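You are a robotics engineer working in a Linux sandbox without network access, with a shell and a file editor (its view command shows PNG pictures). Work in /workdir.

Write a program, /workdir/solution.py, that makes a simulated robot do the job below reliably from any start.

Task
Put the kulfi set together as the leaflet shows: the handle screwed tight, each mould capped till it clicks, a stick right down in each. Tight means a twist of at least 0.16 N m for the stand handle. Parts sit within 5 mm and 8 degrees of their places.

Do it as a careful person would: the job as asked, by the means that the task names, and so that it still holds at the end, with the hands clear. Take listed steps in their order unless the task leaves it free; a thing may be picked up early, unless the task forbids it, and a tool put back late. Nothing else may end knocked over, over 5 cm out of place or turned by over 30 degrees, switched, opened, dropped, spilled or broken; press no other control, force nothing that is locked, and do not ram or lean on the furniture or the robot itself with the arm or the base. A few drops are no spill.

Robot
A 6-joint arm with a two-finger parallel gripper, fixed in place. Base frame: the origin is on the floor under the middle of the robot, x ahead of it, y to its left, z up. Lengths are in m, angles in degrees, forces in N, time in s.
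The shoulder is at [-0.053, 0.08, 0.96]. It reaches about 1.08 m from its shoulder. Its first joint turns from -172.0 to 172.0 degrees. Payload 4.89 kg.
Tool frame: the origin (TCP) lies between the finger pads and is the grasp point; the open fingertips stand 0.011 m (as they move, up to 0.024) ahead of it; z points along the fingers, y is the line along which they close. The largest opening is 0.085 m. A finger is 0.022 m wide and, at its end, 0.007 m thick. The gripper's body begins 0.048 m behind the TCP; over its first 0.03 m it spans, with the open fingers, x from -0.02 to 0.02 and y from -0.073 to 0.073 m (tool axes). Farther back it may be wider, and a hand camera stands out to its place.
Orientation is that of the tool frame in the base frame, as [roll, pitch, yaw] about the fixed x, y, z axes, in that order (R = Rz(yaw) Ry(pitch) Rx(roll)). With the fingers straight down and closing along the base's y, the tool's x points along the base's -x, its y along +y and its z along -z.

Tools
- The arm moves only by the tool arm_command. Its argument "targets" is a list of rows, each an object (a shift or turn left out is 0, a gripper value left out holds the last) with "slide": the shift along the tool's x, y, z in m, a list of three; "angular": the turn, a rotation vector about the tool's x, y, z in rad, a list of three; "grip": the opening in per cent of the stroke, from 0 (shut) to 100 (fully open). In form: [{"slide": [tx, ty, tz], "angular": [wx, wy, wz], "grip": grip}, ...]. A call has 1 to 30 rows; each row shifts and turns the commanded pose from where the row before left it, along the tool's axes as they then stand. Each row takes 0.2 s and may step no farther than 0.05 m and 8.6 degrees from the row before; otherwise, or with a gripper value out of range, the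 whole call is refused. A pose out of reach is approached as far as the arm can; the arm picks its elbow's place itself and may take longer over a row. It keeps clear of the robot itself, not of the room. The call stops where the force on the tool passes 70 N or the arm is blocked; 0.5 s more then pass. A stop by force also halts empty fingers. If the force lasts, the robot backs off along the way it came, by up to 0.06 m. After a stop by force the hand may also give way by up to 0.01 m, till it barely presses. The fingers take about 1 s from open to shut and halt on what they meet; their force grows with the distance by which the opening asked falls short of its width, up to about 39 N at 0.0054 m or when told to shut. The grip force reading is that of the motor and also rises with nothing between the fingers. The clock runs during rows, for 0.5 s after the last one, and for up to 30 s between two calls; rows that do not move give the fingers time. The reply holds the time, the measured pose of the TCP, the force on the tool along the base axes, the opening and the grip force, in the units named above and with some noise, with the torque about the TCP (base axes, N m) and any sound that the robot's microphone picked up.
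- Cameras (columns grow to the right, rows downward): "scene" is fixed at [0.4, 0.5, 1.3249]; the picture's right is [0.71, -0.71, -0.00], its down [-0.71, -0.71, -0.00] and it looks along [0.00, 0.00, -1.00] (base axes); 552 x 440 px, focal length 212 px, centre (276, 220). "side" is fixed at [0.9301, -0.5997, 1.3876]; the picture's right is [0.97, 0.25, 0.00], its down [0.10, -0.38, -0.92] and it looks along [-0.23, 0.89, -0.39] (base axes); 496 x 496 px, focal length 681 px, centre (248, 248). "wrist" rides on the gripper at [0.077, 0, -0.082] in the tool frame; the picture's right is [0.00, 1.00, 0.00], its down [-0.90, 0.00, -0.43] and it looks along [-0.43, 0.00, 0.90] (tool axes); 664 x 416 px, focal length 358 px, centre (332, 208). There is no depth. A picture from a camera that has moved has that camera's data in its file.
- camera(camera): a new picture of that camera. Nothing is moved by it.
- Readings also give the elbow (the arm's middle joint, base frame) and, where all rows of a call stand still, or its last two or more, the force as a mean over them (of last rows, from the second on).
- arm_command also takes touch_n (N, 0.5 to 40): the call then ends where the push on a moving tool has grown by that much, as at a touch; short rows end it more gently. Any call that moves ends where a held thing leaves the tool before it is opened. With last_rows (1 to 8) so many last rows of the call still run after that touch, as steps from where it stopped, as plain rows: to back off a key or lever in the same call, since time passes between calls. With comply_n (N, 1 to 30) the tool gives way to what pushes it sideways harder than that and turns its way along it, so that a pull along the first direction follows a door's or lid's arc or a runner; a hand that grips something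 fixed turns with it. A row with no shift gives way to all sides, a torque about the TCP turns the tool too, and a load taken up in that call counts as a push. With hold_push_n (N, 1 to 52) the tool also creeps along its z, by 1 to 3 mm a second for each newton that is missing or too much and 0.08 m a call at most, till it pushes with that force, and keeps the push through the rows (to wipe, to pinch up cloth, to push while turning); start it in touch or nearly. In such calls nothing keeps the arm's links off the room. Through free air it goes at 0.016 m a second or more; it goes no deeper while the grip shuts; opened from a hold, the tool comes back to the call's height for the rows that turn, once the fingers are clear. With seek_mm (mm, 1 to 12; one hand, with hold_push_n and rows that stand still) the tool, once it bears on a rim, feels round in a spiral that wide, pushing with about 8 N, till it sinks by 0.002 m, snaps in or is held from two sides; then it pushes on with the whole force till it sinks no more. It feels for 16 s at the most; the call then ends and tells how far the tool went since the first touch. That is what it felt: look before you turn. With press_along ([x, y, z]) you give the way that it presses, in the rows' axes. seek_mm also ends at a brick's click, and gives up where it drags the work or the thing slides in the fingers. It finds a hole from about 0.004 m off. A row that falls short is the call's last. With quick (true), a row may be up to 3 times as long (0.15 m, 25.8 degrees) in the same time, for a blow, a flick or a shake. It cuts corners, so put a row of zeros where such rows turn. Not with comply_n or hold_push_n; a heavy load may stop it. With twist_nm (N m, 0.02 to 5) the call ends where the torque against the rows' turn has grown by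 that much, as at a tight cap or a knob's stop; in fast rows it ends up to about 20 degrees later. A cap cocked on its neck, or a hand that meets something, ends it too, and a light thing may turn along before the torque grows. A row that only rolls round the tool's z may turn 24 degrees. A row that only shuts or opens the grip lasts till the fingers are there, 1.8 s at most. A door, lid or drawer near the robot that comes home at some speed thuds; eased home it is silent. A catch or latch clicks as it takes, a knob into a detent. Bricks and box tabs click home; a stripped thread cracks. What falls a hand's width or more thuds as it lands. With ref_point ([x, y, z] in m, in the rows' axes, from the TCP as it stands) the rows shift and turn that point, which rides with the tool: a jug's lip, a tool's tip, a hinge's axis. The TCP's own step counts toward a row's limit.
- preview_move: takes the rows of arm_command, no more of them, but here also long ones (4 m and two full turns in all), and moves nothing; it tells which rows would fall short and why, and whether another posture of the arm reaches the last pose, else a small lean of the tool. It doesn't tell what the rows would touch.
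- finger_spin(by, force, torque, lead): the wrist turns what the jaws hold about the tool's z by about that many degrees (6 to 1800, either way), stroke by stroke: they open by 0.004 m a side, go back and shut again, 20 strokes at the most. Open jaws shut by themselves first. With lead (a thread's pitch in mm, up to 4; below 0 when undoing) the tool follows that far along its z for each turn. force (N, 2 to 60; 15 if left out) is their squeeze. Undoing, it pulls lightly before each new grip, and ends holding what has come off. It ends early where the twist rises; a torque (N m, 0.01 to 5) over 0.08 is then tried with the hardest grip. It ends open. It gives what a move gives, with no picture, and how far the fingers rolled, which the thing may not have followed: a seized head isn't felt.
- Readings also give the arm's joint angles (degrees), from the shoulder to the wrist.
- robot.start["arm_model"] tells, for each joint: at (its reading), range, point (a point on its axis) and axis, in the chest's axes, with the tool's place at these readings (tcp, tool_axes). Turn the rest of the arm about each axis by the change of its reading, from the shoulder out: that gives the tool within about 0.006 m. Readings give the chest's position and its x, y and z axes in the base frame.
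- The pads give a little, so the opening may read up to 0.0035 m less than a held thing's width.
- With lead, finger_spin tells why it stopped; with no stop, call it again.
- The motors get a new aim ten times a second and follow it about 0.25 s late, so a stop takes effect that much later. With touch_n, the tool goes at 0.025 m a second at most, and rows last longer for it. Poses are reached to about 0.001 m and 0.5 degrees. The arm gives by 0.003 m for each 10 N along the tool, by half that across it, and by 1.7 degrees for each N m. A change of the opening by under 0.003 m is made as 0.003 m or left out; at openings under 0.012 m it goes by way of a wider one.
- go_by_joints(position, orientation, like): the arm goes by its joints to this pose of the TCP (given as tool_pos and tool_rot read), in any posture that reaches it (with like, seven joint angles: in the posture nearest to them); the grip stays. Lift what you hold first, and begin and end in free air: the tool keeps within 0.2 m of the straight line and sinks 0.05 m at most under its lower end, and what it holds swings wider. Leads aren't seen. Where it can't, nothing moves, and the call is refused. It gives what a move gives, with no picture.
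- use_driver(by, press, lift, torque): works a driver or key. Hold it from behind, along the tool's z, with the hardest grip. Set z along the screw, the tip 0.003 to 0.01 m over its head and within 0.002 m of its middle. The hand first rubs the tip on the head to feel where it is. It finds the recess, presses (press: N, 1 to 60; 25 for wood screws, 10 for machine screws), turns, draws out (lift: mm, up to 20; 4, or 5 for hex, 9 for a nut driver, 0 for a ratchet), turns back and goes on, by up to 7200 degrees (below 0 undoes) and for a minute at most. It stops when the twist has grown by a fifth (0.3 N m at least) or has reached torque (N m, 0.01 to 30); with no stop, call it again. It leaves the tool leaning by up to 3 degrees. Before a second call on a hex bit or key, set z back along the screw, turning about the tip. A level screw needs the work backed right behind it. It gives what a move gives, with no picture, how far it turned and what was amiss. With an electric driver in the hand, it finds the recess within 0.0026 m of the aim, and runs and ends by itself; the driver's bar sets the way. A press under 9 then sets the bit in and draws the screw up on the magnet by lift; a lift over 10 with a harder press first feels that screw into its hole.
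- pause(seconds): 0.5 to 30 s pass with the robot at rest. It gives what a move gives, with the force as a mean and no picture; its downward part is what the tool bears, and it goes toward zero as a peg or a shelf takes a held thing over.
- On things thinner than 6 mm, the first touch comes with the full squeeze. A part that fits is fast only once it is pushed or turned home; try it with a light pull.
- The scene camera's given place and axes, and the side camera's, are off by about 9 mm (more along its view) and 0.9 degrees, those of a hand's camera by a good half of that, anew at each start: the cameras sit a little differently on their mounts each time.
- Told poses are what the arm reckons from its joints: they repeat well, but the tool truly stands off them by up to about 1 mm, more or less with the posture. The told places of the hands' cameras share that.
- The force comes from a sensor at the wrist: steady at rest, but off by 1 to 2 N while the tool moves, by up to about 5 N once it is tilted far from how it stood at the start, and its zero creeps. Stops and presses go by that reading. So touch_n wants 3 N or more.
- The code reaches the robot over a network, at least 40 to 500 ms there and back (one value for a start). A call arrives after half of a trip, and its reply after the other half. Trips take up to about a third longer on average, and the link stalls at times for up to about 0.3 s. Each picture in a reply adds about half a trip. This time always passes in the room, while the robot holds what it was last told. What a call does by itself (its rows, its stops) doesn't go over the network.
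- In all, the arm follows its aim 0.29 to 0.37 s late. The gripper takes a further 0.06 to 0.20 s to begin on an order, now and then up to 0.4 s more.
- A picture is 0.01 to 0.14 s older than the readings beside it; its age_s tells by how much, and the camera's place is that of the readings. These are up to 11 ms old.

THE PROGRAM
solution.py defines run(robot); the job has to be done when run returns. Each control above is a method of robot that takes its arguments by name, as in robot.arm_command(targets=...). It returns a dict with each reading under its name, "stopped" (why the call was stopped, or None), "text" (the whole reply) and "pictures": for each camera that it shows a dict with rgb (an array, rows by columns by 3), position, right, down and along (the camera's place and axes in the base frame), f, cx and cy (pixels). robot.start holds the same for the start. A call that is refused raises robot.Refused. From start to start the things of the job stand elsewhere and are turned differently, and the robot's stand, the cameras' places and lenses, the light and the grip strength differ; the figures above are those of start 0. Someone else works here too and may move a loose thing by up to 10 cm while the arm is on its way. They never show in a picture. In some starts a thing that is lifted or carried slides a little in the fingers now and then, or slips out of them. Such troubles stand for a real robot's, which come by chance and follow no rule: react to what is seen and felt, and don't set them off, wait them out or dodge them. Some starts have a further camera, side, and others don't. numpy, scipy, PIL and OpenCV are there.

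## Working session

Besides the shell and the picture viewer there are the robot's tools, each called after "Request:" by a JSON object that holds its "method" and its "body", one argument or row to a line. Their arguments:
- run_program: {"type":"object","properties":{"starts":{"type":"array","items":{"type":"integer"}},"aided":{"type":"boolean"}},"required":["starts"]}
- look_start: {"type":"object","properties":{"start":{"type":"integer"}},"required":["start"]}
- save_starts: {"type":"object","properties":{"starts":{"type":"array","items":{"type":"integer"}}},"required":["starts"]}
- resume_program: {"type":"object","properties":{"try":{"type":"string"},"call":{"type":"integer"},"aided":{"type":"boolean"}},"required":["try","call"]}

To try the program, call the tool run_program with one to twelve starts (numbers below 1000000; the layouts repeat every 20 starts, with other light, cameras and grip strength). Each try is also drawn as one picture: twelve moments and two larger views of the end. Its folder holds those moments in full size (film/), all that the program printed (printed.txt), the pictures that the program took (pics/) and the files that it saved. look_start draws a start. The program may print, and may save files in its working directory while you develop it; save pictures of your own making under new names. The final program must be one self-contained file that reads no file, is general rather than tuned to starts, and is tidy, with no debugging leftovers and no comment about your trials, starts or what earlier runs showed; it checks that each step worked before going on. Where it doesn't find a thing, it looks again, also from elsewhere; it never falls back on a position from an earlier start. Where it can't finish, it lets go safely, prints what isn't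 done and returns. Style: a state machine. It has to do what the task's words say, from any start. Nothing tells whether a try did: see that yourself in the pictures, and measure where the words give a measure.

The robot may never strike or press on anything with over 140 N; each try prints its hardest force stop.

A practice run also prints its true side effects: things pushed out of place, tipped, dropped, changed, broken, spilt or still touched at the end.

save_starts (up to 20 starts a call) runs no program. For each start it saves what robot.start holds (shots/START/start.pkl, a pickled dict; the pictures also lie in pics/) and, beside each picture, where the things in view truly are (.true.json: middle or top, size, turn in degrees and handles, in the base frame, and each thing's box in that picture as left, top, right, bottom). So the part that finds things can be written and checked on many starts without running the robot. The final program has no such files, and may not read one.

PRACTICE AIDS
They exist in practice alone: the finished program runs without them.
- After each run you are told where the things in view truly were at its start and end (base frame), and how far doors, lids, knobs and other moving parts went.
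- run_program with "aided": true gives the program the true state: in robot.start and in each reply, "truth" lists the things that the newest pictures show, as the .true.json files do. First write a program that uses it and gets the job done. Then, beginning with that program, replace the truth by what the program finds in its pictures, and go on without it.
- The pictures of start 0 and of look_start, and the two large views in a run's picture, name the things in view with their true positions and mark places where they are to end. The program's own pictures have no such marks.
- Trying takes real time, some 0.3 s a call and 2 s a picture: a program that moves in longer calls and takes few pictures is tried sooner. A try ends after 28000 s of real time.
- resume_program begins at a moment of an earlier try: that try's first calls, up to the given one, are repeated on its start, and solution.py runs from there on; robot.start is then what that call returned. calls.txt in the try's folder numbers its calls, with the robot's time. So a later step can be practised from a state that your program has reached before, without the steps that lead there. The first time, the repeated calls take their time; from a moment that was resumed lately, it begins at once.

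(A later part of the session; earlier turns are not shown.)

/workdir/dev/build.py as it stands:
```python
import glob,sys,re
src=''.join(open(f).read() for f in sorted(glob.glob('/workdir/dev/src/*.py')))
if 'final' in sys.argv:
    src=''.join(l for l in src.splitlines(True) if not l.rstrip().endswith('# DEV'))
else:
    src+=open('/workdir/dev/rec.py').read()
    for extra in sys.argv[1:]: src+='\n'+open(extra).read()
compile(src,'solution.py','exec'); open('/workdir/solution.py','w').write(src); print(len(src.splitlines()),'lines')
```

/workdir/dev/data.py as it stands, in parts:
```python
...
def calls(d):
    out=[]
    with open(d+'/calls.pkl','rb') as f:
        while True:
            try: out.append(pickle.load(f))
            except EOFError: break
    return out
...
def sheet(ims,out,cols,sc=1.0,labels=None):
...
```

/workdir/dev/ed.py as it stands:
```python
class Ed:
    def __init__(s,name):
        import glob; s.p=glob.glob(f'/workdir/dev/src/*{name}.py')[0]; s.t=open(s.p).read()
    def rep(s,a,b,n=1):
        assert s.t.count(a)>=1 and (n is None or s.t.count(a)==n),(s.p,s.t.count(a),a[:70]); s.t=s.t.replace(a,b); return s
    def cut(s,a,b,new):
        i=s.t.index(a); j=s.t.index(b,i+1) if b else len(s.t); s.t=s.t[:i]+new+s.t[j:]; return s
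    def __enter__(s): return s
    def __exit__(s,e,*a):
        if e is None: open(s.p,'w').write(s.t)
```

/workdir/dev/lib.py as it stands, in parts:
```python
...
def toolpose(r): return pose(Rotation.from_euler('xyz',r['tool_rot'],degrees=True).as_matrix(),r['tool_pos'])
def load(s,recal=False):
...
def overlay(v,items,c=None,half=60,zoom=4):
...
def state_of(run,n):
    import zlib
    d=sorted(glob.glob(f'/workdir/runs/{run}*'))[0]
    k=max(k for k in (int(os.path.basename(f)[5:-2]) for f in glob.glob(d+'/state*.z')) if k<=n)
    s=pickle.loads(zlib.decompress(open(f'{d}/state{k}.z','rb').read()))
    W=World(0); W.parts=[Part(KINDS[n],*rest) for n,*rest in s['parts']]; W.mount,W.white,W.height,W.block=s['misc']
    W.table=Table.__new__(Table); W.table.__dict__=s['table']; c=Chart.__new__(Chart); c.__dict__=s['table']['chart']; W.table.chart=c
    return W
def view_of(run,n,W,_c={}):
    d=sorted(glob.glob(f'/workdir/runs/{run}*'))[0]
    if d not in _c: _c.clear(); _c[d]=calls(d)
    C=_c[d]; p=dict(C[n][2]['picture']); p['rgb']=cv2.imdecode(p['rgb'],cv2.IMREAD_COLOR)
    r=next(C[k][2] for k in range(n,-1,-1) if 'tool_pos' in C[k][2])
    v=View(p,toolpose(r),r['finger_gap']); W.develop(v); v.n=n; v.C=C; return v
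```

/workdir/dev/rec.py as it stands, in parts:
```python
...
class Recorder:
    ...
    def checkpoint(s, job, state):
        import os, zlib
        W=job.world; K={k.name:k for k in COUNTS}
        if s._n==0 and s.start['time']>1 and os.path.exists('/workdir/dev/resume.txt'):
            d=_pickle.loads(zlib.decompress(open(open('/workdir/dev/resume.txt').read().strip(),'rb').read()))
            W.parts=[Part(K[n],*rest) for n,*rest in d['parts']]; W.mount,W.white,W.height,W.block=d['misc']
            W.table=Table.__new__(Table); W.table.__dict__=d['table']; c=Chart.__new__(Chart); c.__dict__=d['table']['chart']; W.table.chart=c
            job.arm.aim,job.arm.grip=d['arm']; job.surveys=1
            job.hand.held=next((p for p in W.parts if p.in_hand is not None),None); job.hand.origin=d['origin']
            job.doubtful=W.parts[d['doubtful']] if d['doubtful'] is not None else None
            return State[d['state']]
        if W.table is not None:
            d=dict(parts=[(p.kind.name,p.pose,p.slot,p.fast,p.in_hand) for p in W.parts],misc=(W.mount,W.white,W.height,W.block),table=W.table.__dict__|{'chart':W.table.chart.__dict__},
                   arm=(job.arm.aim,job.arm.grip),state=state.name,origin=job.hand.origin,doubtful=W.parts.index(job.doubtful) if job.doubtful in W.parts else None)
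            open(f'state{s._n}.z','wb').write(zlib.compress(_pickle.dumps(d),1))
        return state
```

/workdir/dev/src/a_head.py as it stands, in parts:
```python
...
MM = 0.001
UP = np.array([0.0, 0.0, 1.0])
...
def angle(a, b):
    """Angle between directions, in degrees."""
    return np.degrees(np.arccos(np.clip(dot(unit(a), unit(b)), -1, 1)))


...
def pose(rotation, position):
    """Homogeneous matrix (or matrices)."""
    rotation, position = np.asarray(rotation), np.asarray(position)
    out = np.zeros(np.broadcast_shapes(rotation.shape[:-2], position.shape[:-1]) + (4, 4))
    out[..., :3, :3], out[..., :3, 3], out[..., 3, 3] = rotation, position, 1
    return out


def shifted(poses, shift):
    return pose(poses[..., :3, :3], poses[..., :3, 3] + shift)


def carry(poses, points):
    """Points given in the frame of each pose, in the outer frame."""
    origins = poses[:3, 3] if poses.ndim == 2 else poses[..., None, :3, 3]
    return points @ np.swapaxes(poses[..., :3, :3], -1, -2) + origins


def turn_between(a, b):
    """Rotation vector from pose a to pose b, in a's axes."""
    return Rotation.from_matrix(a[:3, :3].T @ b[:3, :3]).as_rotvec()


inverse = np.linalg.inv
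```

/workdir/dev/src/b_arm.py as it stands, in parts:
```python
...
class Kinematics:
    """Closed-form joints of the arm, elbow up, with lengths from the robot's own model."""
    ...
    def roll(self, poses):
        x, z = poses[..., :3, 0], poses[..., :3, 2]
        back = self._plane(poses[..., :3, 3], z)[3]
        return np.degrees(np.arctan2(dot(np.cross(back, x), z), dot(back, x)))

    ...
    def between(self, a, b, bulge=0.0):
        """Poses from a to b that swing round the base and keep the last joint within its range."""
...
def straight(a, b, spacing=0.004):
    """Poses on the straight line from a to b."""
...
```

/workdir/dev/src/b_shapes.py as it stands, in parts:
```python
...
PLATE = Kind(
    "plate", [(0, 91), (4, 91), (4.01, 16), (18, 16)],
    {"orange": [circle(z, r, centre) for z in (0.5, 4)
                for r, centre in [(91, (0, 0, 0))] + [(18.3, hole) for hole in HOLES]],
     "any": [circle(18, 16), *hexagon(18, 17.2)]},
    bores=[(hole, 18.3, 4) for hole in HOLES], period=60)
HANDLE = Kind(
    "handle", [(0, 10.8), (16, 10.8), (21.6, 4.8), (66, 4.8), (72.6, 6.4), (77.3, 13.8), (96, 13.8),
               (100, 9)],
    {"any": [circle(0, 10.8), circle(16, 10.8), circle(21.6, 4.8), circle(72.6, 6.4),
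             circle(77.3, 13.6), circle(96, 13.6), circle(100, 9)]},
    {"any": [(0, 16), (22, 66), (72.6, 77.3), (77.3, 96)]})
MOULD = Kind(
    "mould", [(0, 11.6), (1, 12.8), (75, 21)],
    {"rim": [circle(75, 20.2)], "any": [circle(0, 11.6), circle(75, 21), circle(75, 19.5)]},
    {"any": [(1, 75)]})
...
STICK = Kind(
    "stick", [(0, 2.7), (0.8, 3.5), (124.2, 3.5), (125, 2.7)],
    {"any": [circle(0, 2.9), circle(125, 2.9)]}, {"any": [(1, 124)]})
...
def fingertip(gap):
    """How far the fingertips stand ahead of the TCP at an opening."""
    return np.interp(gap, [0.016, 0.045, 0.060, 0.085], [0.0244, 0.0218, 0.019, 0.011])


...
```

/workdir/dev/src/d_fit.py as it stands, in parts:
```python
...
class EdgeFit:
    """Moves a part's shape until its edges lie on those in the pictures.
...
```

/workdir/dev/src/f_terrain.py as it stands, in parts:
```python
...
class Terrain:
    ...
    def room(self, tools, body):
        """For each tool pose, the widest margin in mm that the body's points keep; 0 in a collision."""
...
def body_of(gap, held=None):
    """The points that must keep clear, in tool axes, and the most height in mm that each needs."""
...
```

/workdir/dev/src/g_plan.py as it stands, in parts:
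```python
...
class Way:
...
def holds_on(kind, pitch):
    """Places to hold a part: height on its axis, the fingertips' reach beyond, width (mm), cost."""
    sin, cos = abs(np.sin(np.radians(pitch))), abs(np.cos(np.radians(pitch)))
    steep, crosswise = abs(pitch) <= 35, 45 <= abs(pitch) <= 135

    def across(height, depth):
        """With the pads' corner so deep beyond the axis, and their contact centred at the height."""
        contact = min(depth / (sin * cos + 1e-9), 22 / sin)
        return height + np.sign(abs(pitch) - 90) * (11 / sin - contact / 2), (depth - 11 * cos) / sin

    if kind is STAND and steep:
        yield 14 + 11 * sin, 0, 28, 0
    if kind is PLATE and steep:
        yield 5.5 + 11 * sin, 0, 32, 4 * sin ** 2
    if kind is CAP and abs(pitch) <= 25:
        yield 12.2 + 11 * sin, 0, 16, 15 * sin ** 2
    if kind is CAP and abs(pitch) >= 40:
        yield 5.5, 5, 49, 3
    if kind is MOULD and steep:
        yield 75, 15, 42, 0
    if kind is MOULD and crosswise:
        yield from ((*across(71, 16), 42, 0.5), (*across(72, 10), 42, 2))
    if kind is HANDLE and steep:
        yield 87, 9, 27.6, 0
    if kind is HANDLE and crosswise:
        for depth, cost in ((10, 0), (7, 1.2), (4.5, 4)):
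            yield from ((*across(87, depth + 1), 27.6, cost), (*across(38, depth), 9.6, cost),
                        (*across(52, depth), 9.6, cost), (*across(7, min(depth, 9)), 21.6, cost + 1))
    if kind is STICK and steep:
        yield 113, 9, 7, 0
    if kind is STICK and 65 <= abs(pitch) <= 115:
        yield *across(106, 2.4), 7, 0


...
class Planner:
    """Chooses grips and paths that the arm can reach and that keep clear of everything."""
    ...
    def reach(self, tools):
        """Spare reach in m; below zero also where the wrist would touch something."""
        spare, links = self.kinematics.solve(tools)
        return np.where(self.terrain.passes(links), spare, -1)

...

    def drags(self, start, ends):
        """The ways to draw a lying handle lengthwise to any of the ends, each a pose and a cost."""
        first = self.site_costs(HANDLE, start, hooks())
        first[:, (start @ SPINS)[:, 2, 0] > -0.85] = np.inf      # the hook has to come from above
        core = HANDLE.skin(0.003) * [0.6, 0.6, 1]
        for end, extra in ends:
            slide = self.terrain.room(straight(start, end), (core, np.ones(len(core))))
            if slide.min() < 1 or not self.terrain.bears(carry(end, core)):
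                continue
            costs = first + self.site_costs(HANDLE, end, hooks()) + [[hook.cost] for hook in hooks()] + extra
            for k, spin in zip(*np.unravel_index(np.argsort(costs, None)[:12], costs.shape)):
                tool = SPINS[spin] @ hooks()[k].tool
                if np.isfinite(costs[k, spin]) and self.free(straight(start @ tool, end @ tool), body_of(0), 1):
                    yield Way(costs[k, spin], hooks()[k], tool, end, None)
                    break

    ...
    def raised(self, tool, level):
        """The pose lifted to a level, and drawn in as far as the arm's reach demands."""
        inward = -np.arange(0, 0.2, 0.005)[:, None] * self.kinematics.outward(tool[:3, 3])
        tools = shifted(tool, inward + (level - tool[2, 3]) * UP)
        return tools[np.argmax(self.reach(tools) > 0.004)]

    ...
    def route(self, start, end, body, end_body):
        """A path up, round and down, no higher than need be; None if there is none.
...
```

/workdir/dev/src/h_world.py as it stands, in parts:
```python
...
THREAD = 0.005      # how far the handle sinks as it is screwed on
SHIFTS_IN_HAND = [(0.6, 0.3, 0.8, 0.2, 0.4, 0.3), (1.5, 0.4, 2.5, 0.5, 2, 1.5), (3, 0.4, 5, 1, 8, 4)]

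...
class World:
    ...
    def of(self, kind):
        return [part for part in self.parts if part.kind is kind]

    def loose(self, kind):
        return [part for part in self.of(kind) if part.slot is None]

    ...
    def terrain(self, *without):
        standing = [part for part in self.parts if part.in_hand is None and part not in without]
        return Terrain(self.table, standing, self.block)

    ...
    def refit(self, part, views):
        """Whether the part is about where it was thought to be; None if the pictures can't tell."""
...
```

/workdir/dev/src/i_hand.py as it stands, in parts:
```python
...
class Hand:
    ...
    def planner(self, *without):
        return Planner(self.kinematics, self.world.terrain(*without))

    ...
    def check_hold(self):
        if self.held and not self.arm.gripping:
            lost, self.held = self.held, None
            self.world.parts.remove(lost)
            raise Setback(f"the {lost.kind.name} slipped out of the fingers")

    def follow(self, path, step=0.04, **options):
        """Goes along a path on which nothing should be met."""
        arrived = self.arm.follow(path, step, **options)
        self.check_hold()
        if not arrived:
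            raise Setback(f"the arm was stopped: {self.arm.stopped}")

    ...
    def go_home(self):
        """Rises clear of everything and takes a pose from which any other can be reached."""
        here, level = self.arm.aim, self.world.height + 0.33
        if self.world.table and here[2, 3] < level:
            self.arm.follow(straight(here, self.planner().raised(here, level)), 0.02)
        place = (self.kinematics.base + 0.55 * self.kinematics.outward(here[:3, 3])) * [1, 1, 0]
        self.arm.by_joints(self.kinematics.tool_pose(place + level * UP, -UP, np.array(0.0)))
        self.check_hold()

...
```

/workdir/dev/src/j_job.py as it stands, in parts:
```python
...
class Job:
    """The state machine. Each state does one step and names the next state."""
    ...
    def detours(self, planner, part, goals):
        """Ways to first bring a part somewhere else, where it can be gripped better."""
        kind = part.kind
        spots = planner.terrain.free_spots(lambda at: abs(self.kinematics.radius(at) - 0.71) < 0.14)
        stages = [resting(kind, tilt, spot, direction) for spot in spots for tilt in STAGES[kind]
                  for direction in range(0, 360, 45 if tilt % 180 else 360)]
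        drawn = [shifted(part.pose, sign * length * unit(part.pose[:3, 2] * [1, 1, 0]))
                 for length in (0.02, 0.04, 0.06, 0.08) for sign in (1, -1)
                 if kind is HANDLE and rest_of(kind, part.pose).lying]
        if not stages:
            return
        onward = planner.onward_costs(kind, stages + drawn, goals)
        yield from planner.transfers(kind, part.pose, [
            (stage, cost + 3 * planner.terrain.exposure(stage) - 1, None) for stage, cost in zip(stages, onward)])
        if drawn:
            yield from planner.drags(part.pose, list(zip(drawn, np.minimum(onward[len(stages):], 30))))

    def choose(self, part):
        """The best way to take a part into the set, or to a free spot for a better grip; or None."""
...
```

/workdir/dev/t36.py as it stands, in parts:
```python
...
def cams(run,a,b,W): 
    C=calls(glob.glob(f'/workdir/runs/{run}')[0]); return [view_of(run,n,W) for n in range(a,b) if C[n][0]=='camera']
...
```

View /workdir/v/s.png

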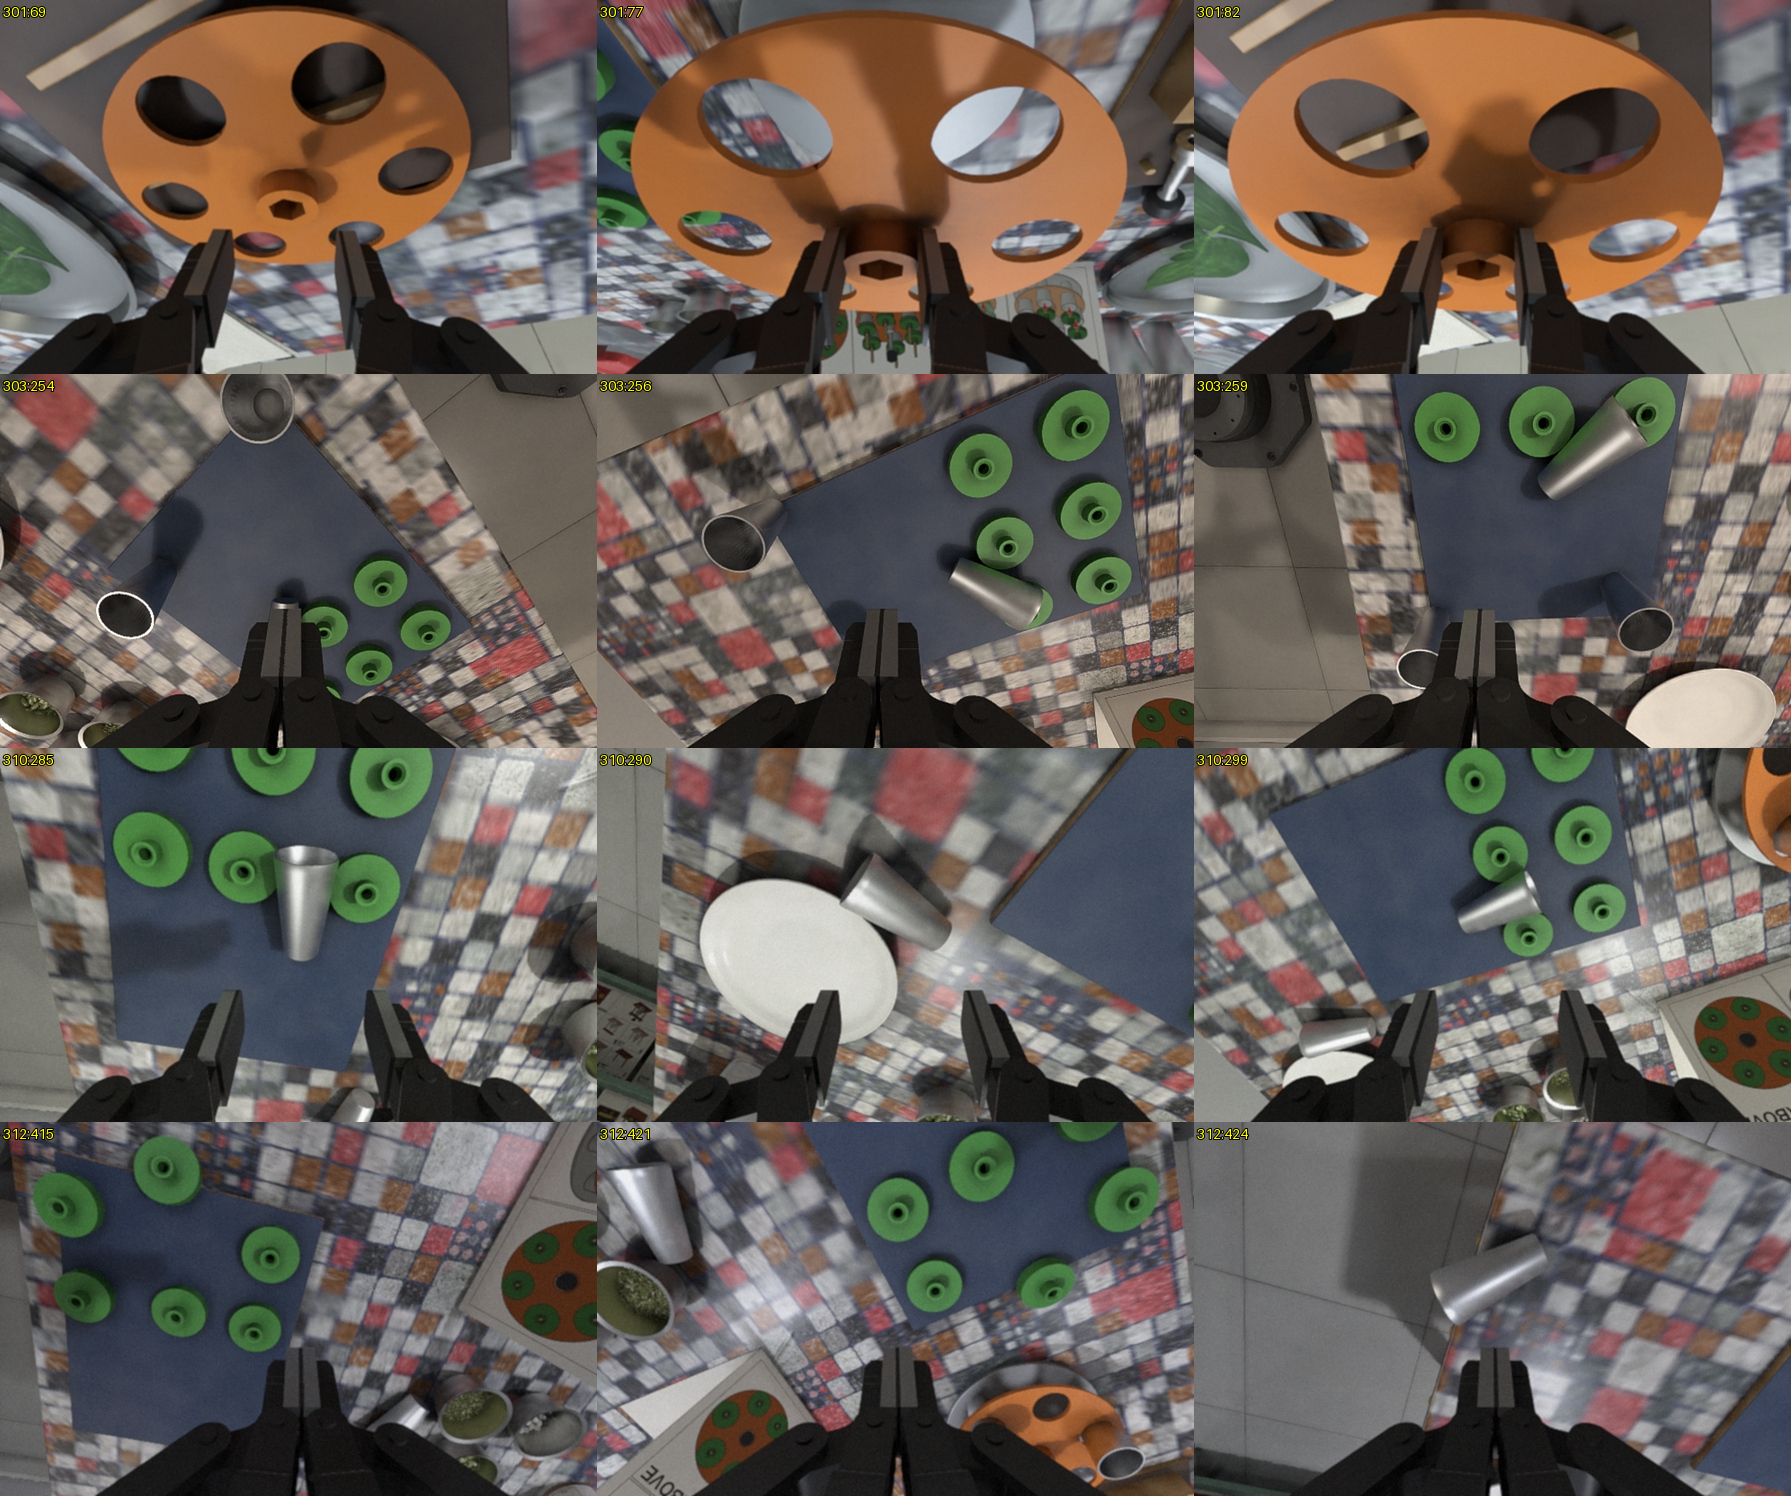

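```bash
cd /workdir/dev; export OMP_NUM_THREADS=1 OPENBLAS_NUM_THREADS=1; cat > t42.py <<'E'
from lib import *
run='021_start301'; W=state_of(run,77); p=W.of(PLATE)[0]; v=view_of(run,77,W)
p.pose=v.tool@p.in_hand; P0=p.pose; pads=carry(inverse(p.in_hand),(fingertip(v.gap)-0.008)*UP)
ims=[overlay(v,[(PLATE,P0)],p.middle,100,2)]
for sp in SHIFTS_IN_HAND+[(3,.4,5,1,8,4),(4,1,6,2,10,8),(4,1,6,2,10,8)]:
    for seed in range(3):
        f=EdgeFit(PLATE,[v],sp,v.tool[:3,:3],[],pads); f.random=np.random.default_rng(seed); P,s=f.run(P0)
        print(sp,round(s,2),(inverse(v.tool)@P-p.in_hand)[:3,3]/MM,np.degrees(turn_between(P0,P)))
        if s>0.4 and len(ims)<2: ims.append(overlay(v,[(PLATE,P)],p.middle,100,2))
# iterate
P=P0
for i in range(4):
    P,s=EdgeFit(PLATE,[v],(1.5,.4,2.5,.5,2,1.5),v.tool[:3,:3],[],pads).run(P); print('it',round(s,2),(inverse(v.tool)@P-p.in_hand)[:3,3]/MM,np.degrees(turn_between(P0,P)))
sheet(ims,'/workdir/v/s.png',2,1.5)
E
python t42.py
cat > t43.py <<'E'
from lib import *
import types
run='021_start312'; W=state_of(run,70); C=calls('/workdir/runs/'+run); K=Kinematics(C[0][2])
J=Job.__new__(Job); J.world=W; J.kinematics=K; J.tried=collections.Counter(); J.hand=types.SimpleNamespace(planner=lambda *w:Planner(K,W.terrain(*w)))
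p=W.loose(HANDLE)[0]; w=J.choose(p); print(w.cost,w.end[:3,3],K.roll(p.pose@w.tool),K.roll(w.end@w.tool))
start=toolpose(C[82][2]); p.in_hand=inverse(toolpose(C[81][2]))@p.pose; P=Planner(K,W.terrain()); body=body_of(0.0275,p)
print(P.reach(start),P.terrain.room(start[None],body))
for lv in start[2,3]+np.arange(0,0.2,0.03):
    up=straight(start,P.raised(start,lv)); print(round(lv,3),P.reach(up).min(),P.terrain.room(up,body))
E
python t43.py
```

```text
(0.6, 0.3, 0.8, 0.2, 0.4, 0.3) 0.15 [-2.837 -0.099  1.19 ] [ 0.298 -0.001 -0.016]
(0.6, 0.3, 0.8, 0.2, 0.4, 0.3) 0.13 [-2.121  0.076  0.584] [0.212 0.033 0.063]
(0.6, 0.3, 0.8, 0.2, 0.4, 0.3) 0.13 [-2.131  0.077  0.606] [0.221 0.029 0.062]
(1.5, 0.4, 2.5, 0.5, 2, 1.5) 0.22 [-3.412 -0.498  1.641] [ 0.276  0.117 -0.394]
(1.5, 0.4, 2.5, 0.5, 2, 1.5) 0.22 [-3.409 -0.493  1.639] [ 0.267  0.119 -0.297]
(1.5, 0.4, 2.5, 0.5, 2, 1.5) 0.22 [-3.407 -0.507  1.634] [ 0.269  0.122 -0.428]
(3, 0.4, 5, 1, 8, 4) 0.18 [ 3.115  0.529 -6.344] [-0.577  2.614 -7.15 ]
(3, 0.4, 5, 1, 8, 4) 0.17 [ 2.659  0.503 -6.101] [ 0.066  2.58  -7.859]
(3, 0.4, 5, 1, 8, 4) 0.26 [-3.332  0.567  1.434] [  0.357   2.921 -10.363]
(3, 0.4, 5, 1, 8, 4) 0.18 [ 3.115  0.529 -6.344] [-0.577  2.614 -7.15 ]
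(3, 0.4, 5, 1, 8, 4) 0.17 [ 2.659  0.503 -6.101] [ 0.066  2.58  -7.859]
(3, 0.4, 5, 1, 8, 4) 0.26 [-3.332  0.567  1.434] [  0.357   2.921 -10.363]
(4, 1, 6, 2, 10, 8) 0.61 [-3.396 -0.589  1.603] [  0.341   0.209 -13.105]
(4, 1, 6, 2, 10, 8) 0.63 [-3.39  -0.482  1.557] [  0.223   0.124 -13.323]
(4, 1, 6, 2, 10, 8) 0.51 [-3.415 -0.508  1.603] [  0.289   0.273 -13.037]
(4, 1, 6, 2, 10, 8) 0.61 [-3.396 -0.589  1.603] [  0.341   0.209 -13.105]
(4, 1, 6, 2, 10, 8) 0.63 [-3.39  -0.482  1.557] [  0.223   0.124 -13.323]
(4, 1, 6, 2, 10, 8) 0.51 [-3.415 -0.508  1.603] [  0.289   0.273 -13.037]
it 0.22 [-3.412 -0.498  1.641] [ 0.276  0.117 -0.394]
it 0.22 [-3.399 -0.571  1.628] [ 0.272  0.164 -0.48 ]
it 0.22 [-3.397 -0.58   1.626] [ 0.268  0.173 -0.512]
it 0.22 [-3.397 -0.578  1.627] [ 0.268  0.171 -0.528]
7.581892053559134 [0.516 0.725 0.77 ] -35.19118650364708 93.17761537995386
0.03 [8.]
0.815 0.03 [8. 8.]
0.845 0.03 [ 8. 15. 15. 15. 15. 15. 15. 15. 15.]
0.875 0.027879457708556266 [ 8. 15. 15. 15. 15. 15. 15. 15. 15. 15. 15. 15. 15. 15. 15. 15.]
0.905 0.022706353849282435 [ 8. 15. 15. 15. 15. 15. 15. 15. 15. 15. 15. 15. 15. 15. 15. 15. 15. 15. 15. 15. 15. 15. 15. 15.]
0.935 0.016441640784508715 [ 8. 15. 15. 15. 15. 15. 15. 15. 15. 15. 15. 15. 15. 15. 15. 15. 15. 15. 15. 15. 15. 15. 15. 15. 15. 15. 15. 15. 15. 15. 15. 15.]
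0.965 0.00911071429226562 [ 8. 15. 15. 15. 15. 15. 15. 15. 15. 15. 15. 15. 15. 15. 15. 15. 15. 15. 15. 15. 15. 15. 15. 15. 15. 15. 15. 15. 15. 15. 15. 15. 15. 15. 15. 15. 15. 15. 15.]
0.995 0.005568549076019447 [ 8. 15. 15. 15. 15. 15. 15. 15. 15. 15. 15. 15. 15. 15. 15. 15. 15. 15. 15. 15. 15. 15. 15. 15. 15. 15. 15. 15. 15. 15. 15. 15. 15. 15. 15. 15. 15. 15. 15. 15. 15. 15. 15. 15. 15. 15. 15.]
```

View /workdir/v/s.png

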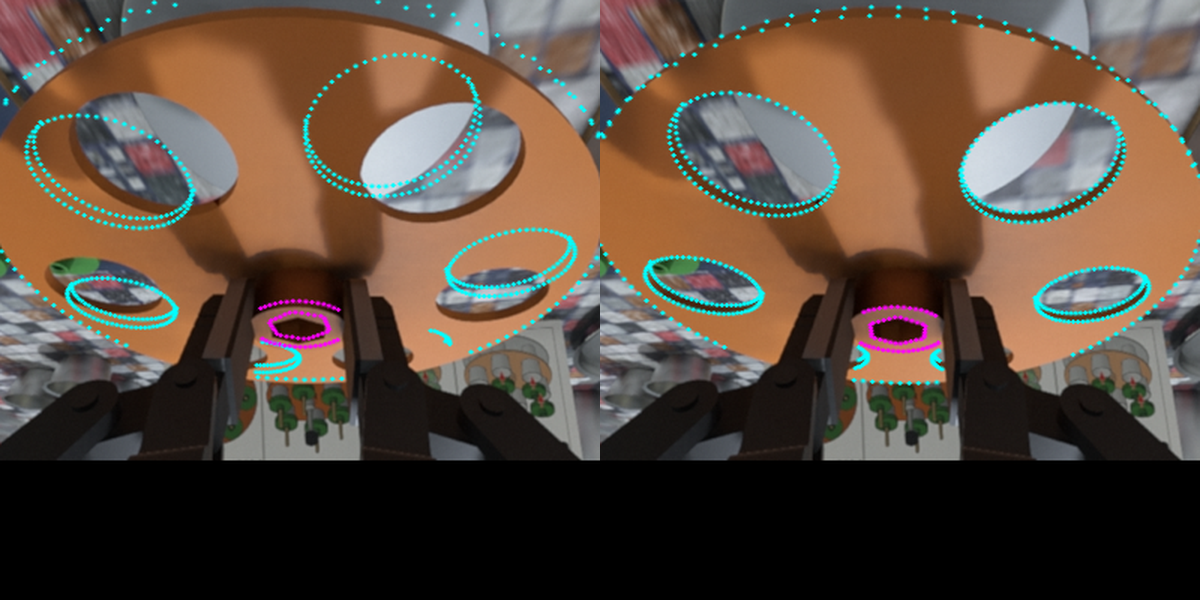

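```bash
cd /workdir/dev; export OMP_NUM_THREADS=1 OPENBLAS_NUM_THREADS=1; grep -n "way handle" /workdir/runs/021_start312/log.txt | head -2; cat > t43.py <<'E'
from lib import *
import types
run='021_start312'; W=state_of(run,70); C=calls('/workdir/runs/'+run); K=Kinematics(C[0][2])
J=Job.__new__(Job); J.world=W; J.kinematics=K; J.tried=collections.Counter(); J.hand=types.SimpleNamespace(planner=lambda *w:Planner(K,W.terrain(*w)))
p=W.loose(HANDLE)[0]; cams=[n for n in range(69,78) if C[n][0]=='camera']; W.refit(p,[view_of(run,n,W) for n in cams[:2]])
w=J.choose(p); print(w.cost,w.end[:3,3],K.roll(p.pose@w.tool),K.roll(w.end@w.tool))
start=toolpose(C[82][2]); p.in_hand=inverse(toolpose(C[81][2]))@p.pose; P=Planner(K,W.terrain()); body=body_of(0.0275,p)
tool=w.end@inverse(p.in_hand); end=P.raised(tool,tool[2,3]+0.03); print(P.reach(tool),P.reach(end),K.roll(end),K.roll(start))
print(P.route(start,end,body,body) is None)
for lv in start[2,3]+np.arange(0,0.2,0.03):
    up=straight(start,P.raised(start,lv)); down=straight(P.raised(end,lv),end); over=K.between(up[-1],down[0])
    print(round(lv,3),[(round(P.reach(x).min(),3),P.terrain.room(x,body).min()) for x in (up,over,down)])
E
python t43.py
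```

```text
99:   # way handle [0.267 0.9   0.78 ] cost 7.758750173602398 slot None width 0.027600000000000003 pitch 104.99999999999999 tilts [17.987652140347624, 16.99999999999999]
206:   # way handle [0.257 0.937 0.78 ] cost 8.13869411598011 slot None width 0.0096 pitch 104.99999999999999 tilts [17.20627262427529, 16.99999999999999]
7.758750173602398 [0.516 0.725 0.77 ] 143.81701525912283 -86.82238462004615
0.03 0.03 -86.58374720539997 144.0456417874025
True
0.815 [(np.float64(0.03), np.float64(8.0)), (np.float64(0.03), np.float64(0.0)), (np.float64(0.03), np.float64(0.0))]
0.845 [(np.float64(0.03), np.float64(8.0)), (np.float64(0.03), np.float64(8.0)), (np.float64(0.03), np.float64(0.0))]
0.875 [(np.float64(0.028), np.float64(8.0)), (np.float64(0.028), np.float64(15.0)), (np.float64(0.03), np.float64(0.0))]
0.905 [(np.float64(0.023), np.float64(8.0)), (np.float64(0.023), np.float64(15.0)), (np.float64(0.03), np.float64(0.0))]
0.935 [(np.float64(0.016), np.float64(8.0)), (np.float64(0.016), np.float64(15.0)), (np.float64(0.03), np.float64(0.0))]
0.965 [(np.float64(0.009), np.float64(8.0)), (np.float64(0.009), np.float64(15.0)), (np.float64(0.03), np.float64(0.0))]
0.995 [(np.float64(0.006), np.float64(8.0)), (np.float64(0.006), np.float64(15.0)), (np.float64(0.026), np.float64(0.0))]
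```

```bash
cd /workdir/dev; export OMP_NUM_THREADS=1 OPENBLAS_NUM_THREADS=1; python - <<'E'
from ed import *
with Ed('world') as e:
    e.rep("SHIFTS_IN_HAND = [(0.6, 0.3, 0.8, 0.2, 0.4, 0.3), (1.5, 0.4, 2.5, 0.5, 2, 1.5), (3, 0.4, 5, 1, 8, 4)]",
'''SHIFTS_IN_HAND = [      # ever wider spreads for the fit of a held part, in tool axes
    (0.6, 0.3, 0.8, 0.2, 0.4, 0.3), (1.5, 0.4, 2.5, 0.5, 2, 1.5), (3, 0.4, 5, 1, 8, 4), (4, 1, 6, 2, 10, 9)]''')
with Ed('hand') as e:
    e.rep('''            self.arm.follow(straight(here, self.planner().raised(here, level)), 0.02)
''','''            self.arm.follow(straight(here, self.planner().raised(here, level)), 0.02)
            self.check_hold()
''')
with Ed('plan') as e:
    e.rep('''        yield from ((*across(71, 16), 42, 0.5), (*across(72, 10), 42, 2))
''','''        yield from ((*across(71, 16), 42, 0.5), (*across(72, 10), 42, 2))
    if kind is MOULD and upon:
        yield from ((*across(40, 10), 36.5, 3), (*across(10, 9), 30, 3))
''')
    e.rep("    steep, crosswise = abs(pitch) <= 35, 45 <= abs(pitch) <= 135\n",
          "    steep, crosswise, upon = abs(pitch) <= 35, 45 <= abs(pitch) <= 135, 65 <= abs(pitch) <= 115\n")
    e.rep('''    if kind is STICK and 65 <= abs(pitch) <= 115:
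        yield *across(106, 2.4), 7, 0
''','''    if kind is STICK and upon:
        yield from ((*across(height, 2.4), 7, 0) for height in (106, 62, 19))
''')
    e.rep('''    def drags(self''','''    def has_room(self, kind, places):
        """Whether a part keeps well clear of everything at each of the poses."""
        skin = kind.skin(0.004)
        return self.terrain.room(shifted(places, 0.003 * UP), (skin, np.ones(len(skin)))) >= 8

    def drags(self''')
with Ed('job') as e:
    e.rep('''                  for direction in range(0, 360, 45 if tilt % 180 else 360)]
''','''                  for direction in range(0, 360, 45 if tilt else 360)]
        stages = [stage for stage in stages if planner.has_room(kind, stage)]
''')
with Ed('plan') as e:
    e.rep('''    def has_room(self, kind, places):
        """Whether a part keeps well clear of everything at each of the poses."""
        skin = kind.skin(0.004)
        return self.terrain.room(shifted(places, 0.003 * UP), (skin, np.ones(len(skin)))) >= 8
''','''    def has_room(self, kind, place):
        """Whether a part at a pose keeps well clear of everything."""
        skin = kind.skin(0.004)
        return self.terrain.room(shifted(place, 0.003 * UP)[None], (skin, np.ones(len(skin))))[0] >= 8
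''')
s=open('rec.py').read()
s=s.replace("open(open('/workdir/dev/resume.txt').read().strip(),'rb')","open(eval(open('/workdir/dev/resume.txt').read())[int(os.getcwd().split('start')[-1].split('_')[0])],'rb')")
open('rec.py','w').write(s)
E
cat > ch.py <<'E'
"offline choose: ch.py '[(run,n,kind)]'"
from lib import *
import types
for run,n,kind in eval(sys.argv[1]):
    W=state_of(run,n); C=calls(glob.glob('/workdir/runs/'+run+'*')[0]); K=Kinematics(pickle.load(open(f'/workdir/shots/{int(run.split("start")[1][:3])%20}/start.pkl','rb')))
    J=Job.__new__(Job); J.world=W; J.kinematics=K; J.tried=collections.Counter(); J.hand=types.SimpleNamespace(planner=lambda *w:Planner(K,W.terrain(*w)))
    for p in W.loose(kind):
        if p.pose[2,2]>0.99: continue
        t=time.time(); w=J.choose(p)
        print(run,p.middle,round(angle(p.pose[:3,2],UP)),w and (round(w.cost,1),w.slot,'w',w.grip.width,'end tilt',round(angle(w.end[:3,2],UP)),[round(angle((q@w.tool)[:3,2],-UP)) for q in (p.pose,w.end)]),round(time.time()-t),flush=True)
E
python ch.py "[('021_start310',282,MOULD),('021_start312',422,MOULD),('021_start312',70,HANDLE)]"; grep -n "STATE CAP\|STATE STICK" /workdir/runs/020_start20[0256]/log.txt | awk -F: '{print $1,$3}' | uniq -c; for s in 200 202 205 206; do python brief.py 020_start$s | grep -m1 " CAP"| cut -c1-8;  python brief.py 020_start$s | grep -m1 " STICK" | cut -c1-10; done
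```

```text
021_start310 [0.695 0.412 0.785] 84 (np.float64(10.4), None, 'w', 0.03, 'end tilt', 84, [6, 1]) 8
021_start310 [0.918 0.303 0.777] 84 None 7
021_start312 [0.882 0.167 0.776] 85 None 6
021_start312 [0.272 0.902 0.78 ] 88 (np.float64(8.2), None, 'w', 0.027600000000000003, 'end tilt', 88, [17, 17]) 28
      6 /workdir/runs/020_start200/log.txt    # STATE CAP
      6 /workdir/runs/020_start200/log.txt    # STATE STICK
      6 /workdir/runs/020_start202/log.txt    # STATE CAP
      6 /workdir/runs/020_start202/log.txt    # STATE STICK
      6 /workdir/runs/020_start205/log.txt    # STATE CAP
      6 /workdir/runs/020_start205/log.txt    # STATE STICK
      6 /workdir/runs/020_start206/log.txt    # STATE CAP
      6 /workdir/runs/020_start206/log.txt    # STATE STICK
231 CAP 
348 STICK 
221 CAP 
344 STICK 
233 CAP 
355 STICK 
200 CAP 
315 STICK 
```

```bash
cd /workdir/dev; echo "{200:'/workdir/runs/020_start200/state348.z',202:'/workdir/runs/020_start202/state344.z',205:'/workdir/runs/020_start205/state355.z',206:'/workdir/runs/020_start206/state315.z'}" > resume.txt; echo "dict(drops=dict(stick=6),patience=3,f=(0.2,1.25))" > drops.txt; python build.py x3.py; sed -n 345,352p /workdir/runs/020_start200/calls.txt | cut -c1-150
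```

```text
2045 lines
345 722.1 s arm_command
346 723.5 s arm_command
347 725.2 s arm_command
348 725.4 s camera
349 727.6 s arm_command
350 729.8 s arm_command
351 731.0 s arm_command
352 731.2 s camera
```

Request:
{"method": "resume_program", "body": {
  "try": "020_start200",
  "call": 348,
  "aided": true
}}

```text
start 200: the program ran to its end; ended at 1106 s after 220 calls; force stops 0; side effects: none; picture: runs/022_start200/film.png
truly, at the start (base frame, m): kulfi stand middle [0.582, 0.657, 0.796], turned 31.0 degrees; mould plate middle [0.22, 0.87, 0.784], turned 56.0 degrees; kulfi mould middle [0.706, 0.271, 0.805], turned -44.0 degrees; bamboo stick middle [0.305, 0.684, 0.83], turned -46.0 degrees; kulfi mould middle [0.756, 0.323, 0.805], turned -44.0 degrees; bamboo stick middle [0.334, 0.712, 0.83], turned -46.0 degrees; kulfi mould middle [0.824, 0.371, 0.805], turned -160.0 degrees; bamboo stick middle [0.363, 0.74, 0.83], turned -46.0 degrees; kulfi mould middle [0.759, 0.22, 0.805], turned -44.0 degrees; bamboo stick middle [0.332, 0.657, 0.83], turned -46.0 degrees; kulfi mould middle [0.816, 0.249, 0.805], turned 42.0 degrees; bamboo stick middle [0.361, 0.685, 0.83], turned -46.0 degrees; kulfi mould middle [0.935, 0.358, 0.776], turned 139.0 degrees; bamboo stick middle [0.389, 0.712, 0.83], turned -46.0 degrees; stand handle middle [0.403, 0.8, 0.781], turned 5.0 degrees; mould cap middle [0.599, 0.374, 0.779], turned -44.0 degrees
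truly, at the end (base frame, m): kulfi stand middle [0.582, 0.657, 0.796], turned 31.0 degrees; mould plate middle [0.582, 0.656, 0.811], turned -29.0 degrees; kulfi mould middle [0.638, 0.624, 0.804], turned 58.0 degrees; bamboo stick middle [0.524, 0.623, 0.834], turned -53.0 degrees; kulfi mould middle [0.638, 0.69, 0.804], turned -53.0 degrees; bamboo stick middle [0.582, 0.59, 0.833], turned -53.0 degrees; kulfi mould middle [0.581, 0.722, 0.804], turned -123.0 degrees; bamboo stick middle [0.638, 0.624, 0.833], turned -173.0 degrees; kulfi mould middle [0.582, 0.59, 0.804], turned -19.0 degrees; bamboo stick middle [0.524, 0.687, 0.833], turned -118.0 degrees; kulfi mould middle [0.525, 0.688, 0.804], turned 68.0 degrees; bamboo stick middle [0.581, 0.722, 0.834], turned 123.0 degrees; kulfi mould middle [0.525, 0.623, 0.804], turned 176.0 degrees; bamboo stick middle [0.638, 0.689, 0.833], turned -169.0 degrees; stand handle middle [0.582, 0.657, 0.87], turned -15.0 degrees; mould cap middle [0.638, 0.624, 0.845], turned -58.0 degrees
stick: the stick slipped out of the fingers
stick: the stick slipped out of the fingers
stick: the stick slipped out of the fingers
stick: the stick slipped out of the fingers
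stick: the stick slipped out of the fingers
stick: the stick slipped out of the fingers
The kulfi set is put together.
```

```bash
ls /workdir/runs | tail -3
```

```text
021_start310
021_start312
022_start200
```

```bash
cd /workdir/dev; cat > b3.sh <<'E'
python /workdir/dev/brief.py $1 | sed -E 's/!![0-9]+:[^<]*//g; s/<SETBACK the [a-z]* slipped out of the fingers>/SLIP/' | cut -c1-${2:-200}
E
sh b3.sh 022
```

```text
== 022_start200
0 STICK c1.3 s2 w7 p15 t15>15 st47 st51 <DROP stick 0.9 0.117> SLIP
12 RECOVER st18 st10/2 st13/3 [stick 1:16]
19 STICK c1.1 s2 w7 p15 t16>15 st43 st41 H67 ca55 L0.0 st60
35 STICK c1.3 s3 w7 p15 t15>15 st52 st54 <DROP stick 0.39 0.071> SLIP
46 RECOVER st11 st22 [stick 1:7]
53 STICK c1.5 s3 w7 p15 t14>15 st59 st60 H74/2mm ca62 L0.3 st59/3
69 STICK c0.8 s1 w7 p5 t5>5 st63 st60 <DROP stick 0.78 0.143> SLIP
80 RECOVER st19 [stick 1:14]
89 STICK c1.0 s1 w7 p10 t10>10 st57 st54 H71 ca60 L-0.7 st68
106 STICK c0.8 s4 w7 p0 t0>0 st46 st52 <DROP stick 0.59 0.086> SLIP
117 RECOVER pl41 st16/2 [stick 1:13]
125 STICK c0.9 s4 w7 p5 t3>5 st44 st48 H62 ca55 L0.5 st65
141 STICK c0.8 s0 w7 p0 t0>0 st60 st60 <DROP stick 0.59 0.091> SLIP
152 RECOVER [stick 1:19]
160 STICK c0.8 s0 w7 p5 t3>5 st60 st62 H61 ca55 L-0.7 st68
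176 STICK c0.8 s5 w7 p0 t0>0 st56 st57 <DROP stick 0.45 0.075> SLIP
187 RECOVER [stick 1:19]
194 STICK c0.8 s5 w7 p5 t4>5 st65 st60 H63 ca57 L-0.1 st63
210 CHECK
```

Request:
{"method": "resume_program", "body": {
  "try": "020_start202",
  "call": 344,
  "aided": true
}}

```text
start 202: the program ran to its end; ended at 1169 s after 314 calls; force stops 0; side effects: none; picture: runs/023_start202/film.png
truly, at the start (base frame, m): kulfi stand middle [0.494, 0.773, 0.796], turned -140.0 degrees; mould plate middle [0.117, 0.976, 0.784], turned -178.0 degrees; kulfi mould middle [0.614, 0.416, 0.805], turned -115.0 degrees; bamboo stick middle [0.221, 0.808, 0.83], turned -47.0 degrees; kulfi mould middle [0.689, 0.489, 0.805], turned -46.0 degrees; bamboo stick middle [0.25, 0.835, 0.83], turned -47.0 degrees; kulfi mould middle [0.741, 0.54, 0.805], turned -46.0 degrees; bamboo stick middle [0.279, 0.862, 0.83], turned -47.0 degrees; kulfi mould middle [0.689, 0.386, 0.805], turned -46.0 degrees; bamboo stick middle [0.247, 0.78, 0.83], turned -47.0 degrees; kulfi mould middle [0.741, 0.436, 0.805], turned -46.0 degrees; bamboo stick middle [0.276, 0.807, 0.83], turned -47.0 degrees; kulfi mould middle [0.833, 0.489, 0.805], turned -130.0 degrees; bamboo stick middle [0.305, 0.834, 0.83], turned -47.0 degrees; stand handle middle [0.374, 0.921, 0.778], turned 108.0 degrees; mould cap middle [0.499, 0.519, 0.778], turned 28.0 degrees
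truly, at the end (base frame, m): kulfi stand middle [0.484, 0.752, 0.796], turned -139.0 degrees; mould plate middle [0.484, 0.753, 0.811], turned 102.0 degrees; kulfi mould middle [0.499, 0.688, 0.804], turned -78.0 degrees; bamboo stick middle [0.436, 0.707, 0.833], turned -156.0 degrees; kulfi mould middle [0.547, 0.732, 0.804], turned 60.0 degrees; bamboo stick middle [0.421, 0.771, 0.834], turned -75.0 degrees; kulfi mould middle [0.471, 0.816, 0.804], turned -81.0 degrees; bamboo stick middle [0.547, 0.731, 0.833], turned -7.0 degrees; kulfi mould middle [0.533, 0.797, 0.804], turned 8.0 degrees; bamboo stick middle [0.32, 0.717, 0.763], turned 43.0 degrees; kulfi mould middle [0.422, 0.772, 0.804], turned -46.0 degrees; bamboo stick middle [0.471, 0.815, 0.834], turned -134.0 degrees; kulfi mould middle [0.435, 0.707, 0.804], turned -109.0 degrees; bamboo stick middle [0.532, 0.796, 0.834], turned -71.0 degrees; stand handle middle [0.484, 0.752, 0.87], turned -9.0 degrees; mould cap middle [0.547, 0.732, 0.845], turned -88.0 degrees
stick: the stick slipped out of the fingers
stick: the stick slipped out of the fingers
stick: the stick slipped out of the fingers
stick: the stick slipped out of the fingers
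stick: the stick can't be set down as it is held
stick: the stick slipped out of the fingers
stick: the stick can't be set down as it is held
stick: no grip on the stick was found
stick: no grip on the stick was found
stick: the stick can't be set down as it is held
Not done: stick
```

Request:
{"method": "resume_program", "body": {
  "try": "020_start205",
  "call": 355,
  "aided": true
}}

```text
start 205: the program crashed; ended at 1105 s after 240 calls; force stops 0; side effects: kulfi stick1 on the floor; picture: runs/024_start205/film.png
truly, at the start (base frame, m): kulfi stand middle [0.391, 0.742, 0.796], turned -34.0 degrees; mould plate middle [-0.024, 0.965, 0.781], turned 120.0 degrees; kulfi mould middle [0.537, 0.37, 0.805], turned -162.0 degrees; bamboo stick middle [0.099, 0.779, 0.83], turned -45.0 degrees; kulfi mould middle [0.579, 0.474, 0.805], turned -40.0 degrees; bamboo stick middle [0.127, 0.808, 0.83], turned -45.0 degrees; kulfi mould middle [0.626, 0.53, 0.805], turned -40.0 degrees; bamboo stick middle [0.155, 0.836, 0.83], turned -45.0 degrees; kulfi mould middle [0.612, 0.348, 0.805], turned 56.0 degrees; bamboo stick middle [0.125, 0.752, 0.83], turned -45.0 degrees; kulfi mould middle [0.636, 0.427, 0.805], turned -40.0 degrees; bamboo stick middle [0.154, 0.781, 0.83], turned -45.0 degrees; kulfi mould middle [0.67, 0.486, 0.805], turned 45.0 degrees; bamboo stick middle [0.182, 0.809, 0.83], turned -45.0 degrees; stand handle middle [0.208, 0.943, 0.778], turned -33.0 degrees; mould cap middle [0.377, 0.506, 0.777], turned 61.0 degrees
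truly, at the end (base frame, m): kulfi stand middle [0.391, 0.742, 0.796], turned -34.0 degrees; mould plate middle [0.392, 0.742, 0.811], turned 86.0 degrees; kulfi mould middle [0.332, 0.713, 0.804], turned -116.0 degrees; bamboo stick middle [0.332, 0.712, 0.833], turned -67.0 degrees; kulfi mould middle [0.451, 0.77, 0.804], turned -60.0 degrees; bamboo stick middle [-0.412, 0.609, 0.003], turned 103.0 degrees; kulfi mould middle [0.396, 0.807, 0.804], turned -90.0 degrees; bamboo stick middle [0.338, 0.778, 0.834], turned -24.0 degrees; kulfi mould middle [0.387, 0.676, 0.804], turned 118.0 degrees; bamboo stick middle [0.446, 0.706, 0.834], turned -30.0 degrees; kulfi mould middle [0.446, 0.706, 0.804], turned 40.0 degrees; bamboo stick middle [0.45, 0.77, 0.834], turned -85.0 degrees; kulfi mould middle [0.337, 0.779, 0.804], turned 23.0 degrees; bamboo stick middle [0.395, 0.807, 0.833], turned -47.0 degrees; stand handle middle [0.391, 0.742, 0.87], turned -103.0 degrees; mould cap middle [0.337, 0.779, 0.845], turned 152.0 degrees
stick: the stick slipped out of the fingers
stick: the stick slipped out of the fingers
stick: the stick slipped out of the fingers
stick: the stick slipped out of the fingers
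stick: the stick slipped out of the fingers
stick: the stick can't be set down as it is held
stick: the stick slipped out of the fingers
Traceback (most recent call last):
  File "solution.py", line 1981, in run
    Job(robot).run()
    ~~~~~~~~~~~~~~^^
  File "solution.py", line 1757, in run
    self.steps[state]()
    ~~~~~~~~~~~~~~~~~^^
  File "solution.py", line 1797, in survey
    self.hand.survey(self.surveys - 1)
    ~~~~~~~~~~~~~~~~^^^^^^^^^^^^^^^^^^
  File "solution.py", line 1573, in survey
    views = row(workplace(self.robot.start, kinematics, world.height) + np.arange(-54, 55, 18),
                ~~~~~~~~~^^^^^^^^^^^^^^^^^^^^^^^^^^^^^^^^^^^^^^^^^^^^
  File "solution.py", line 1718, in workplace
    view = View(start["pictures"]["scene"], None, None)
                ~~~~~~~~~~~~~~~~~^^^^^^^^^
KeyError: 'scene'
```

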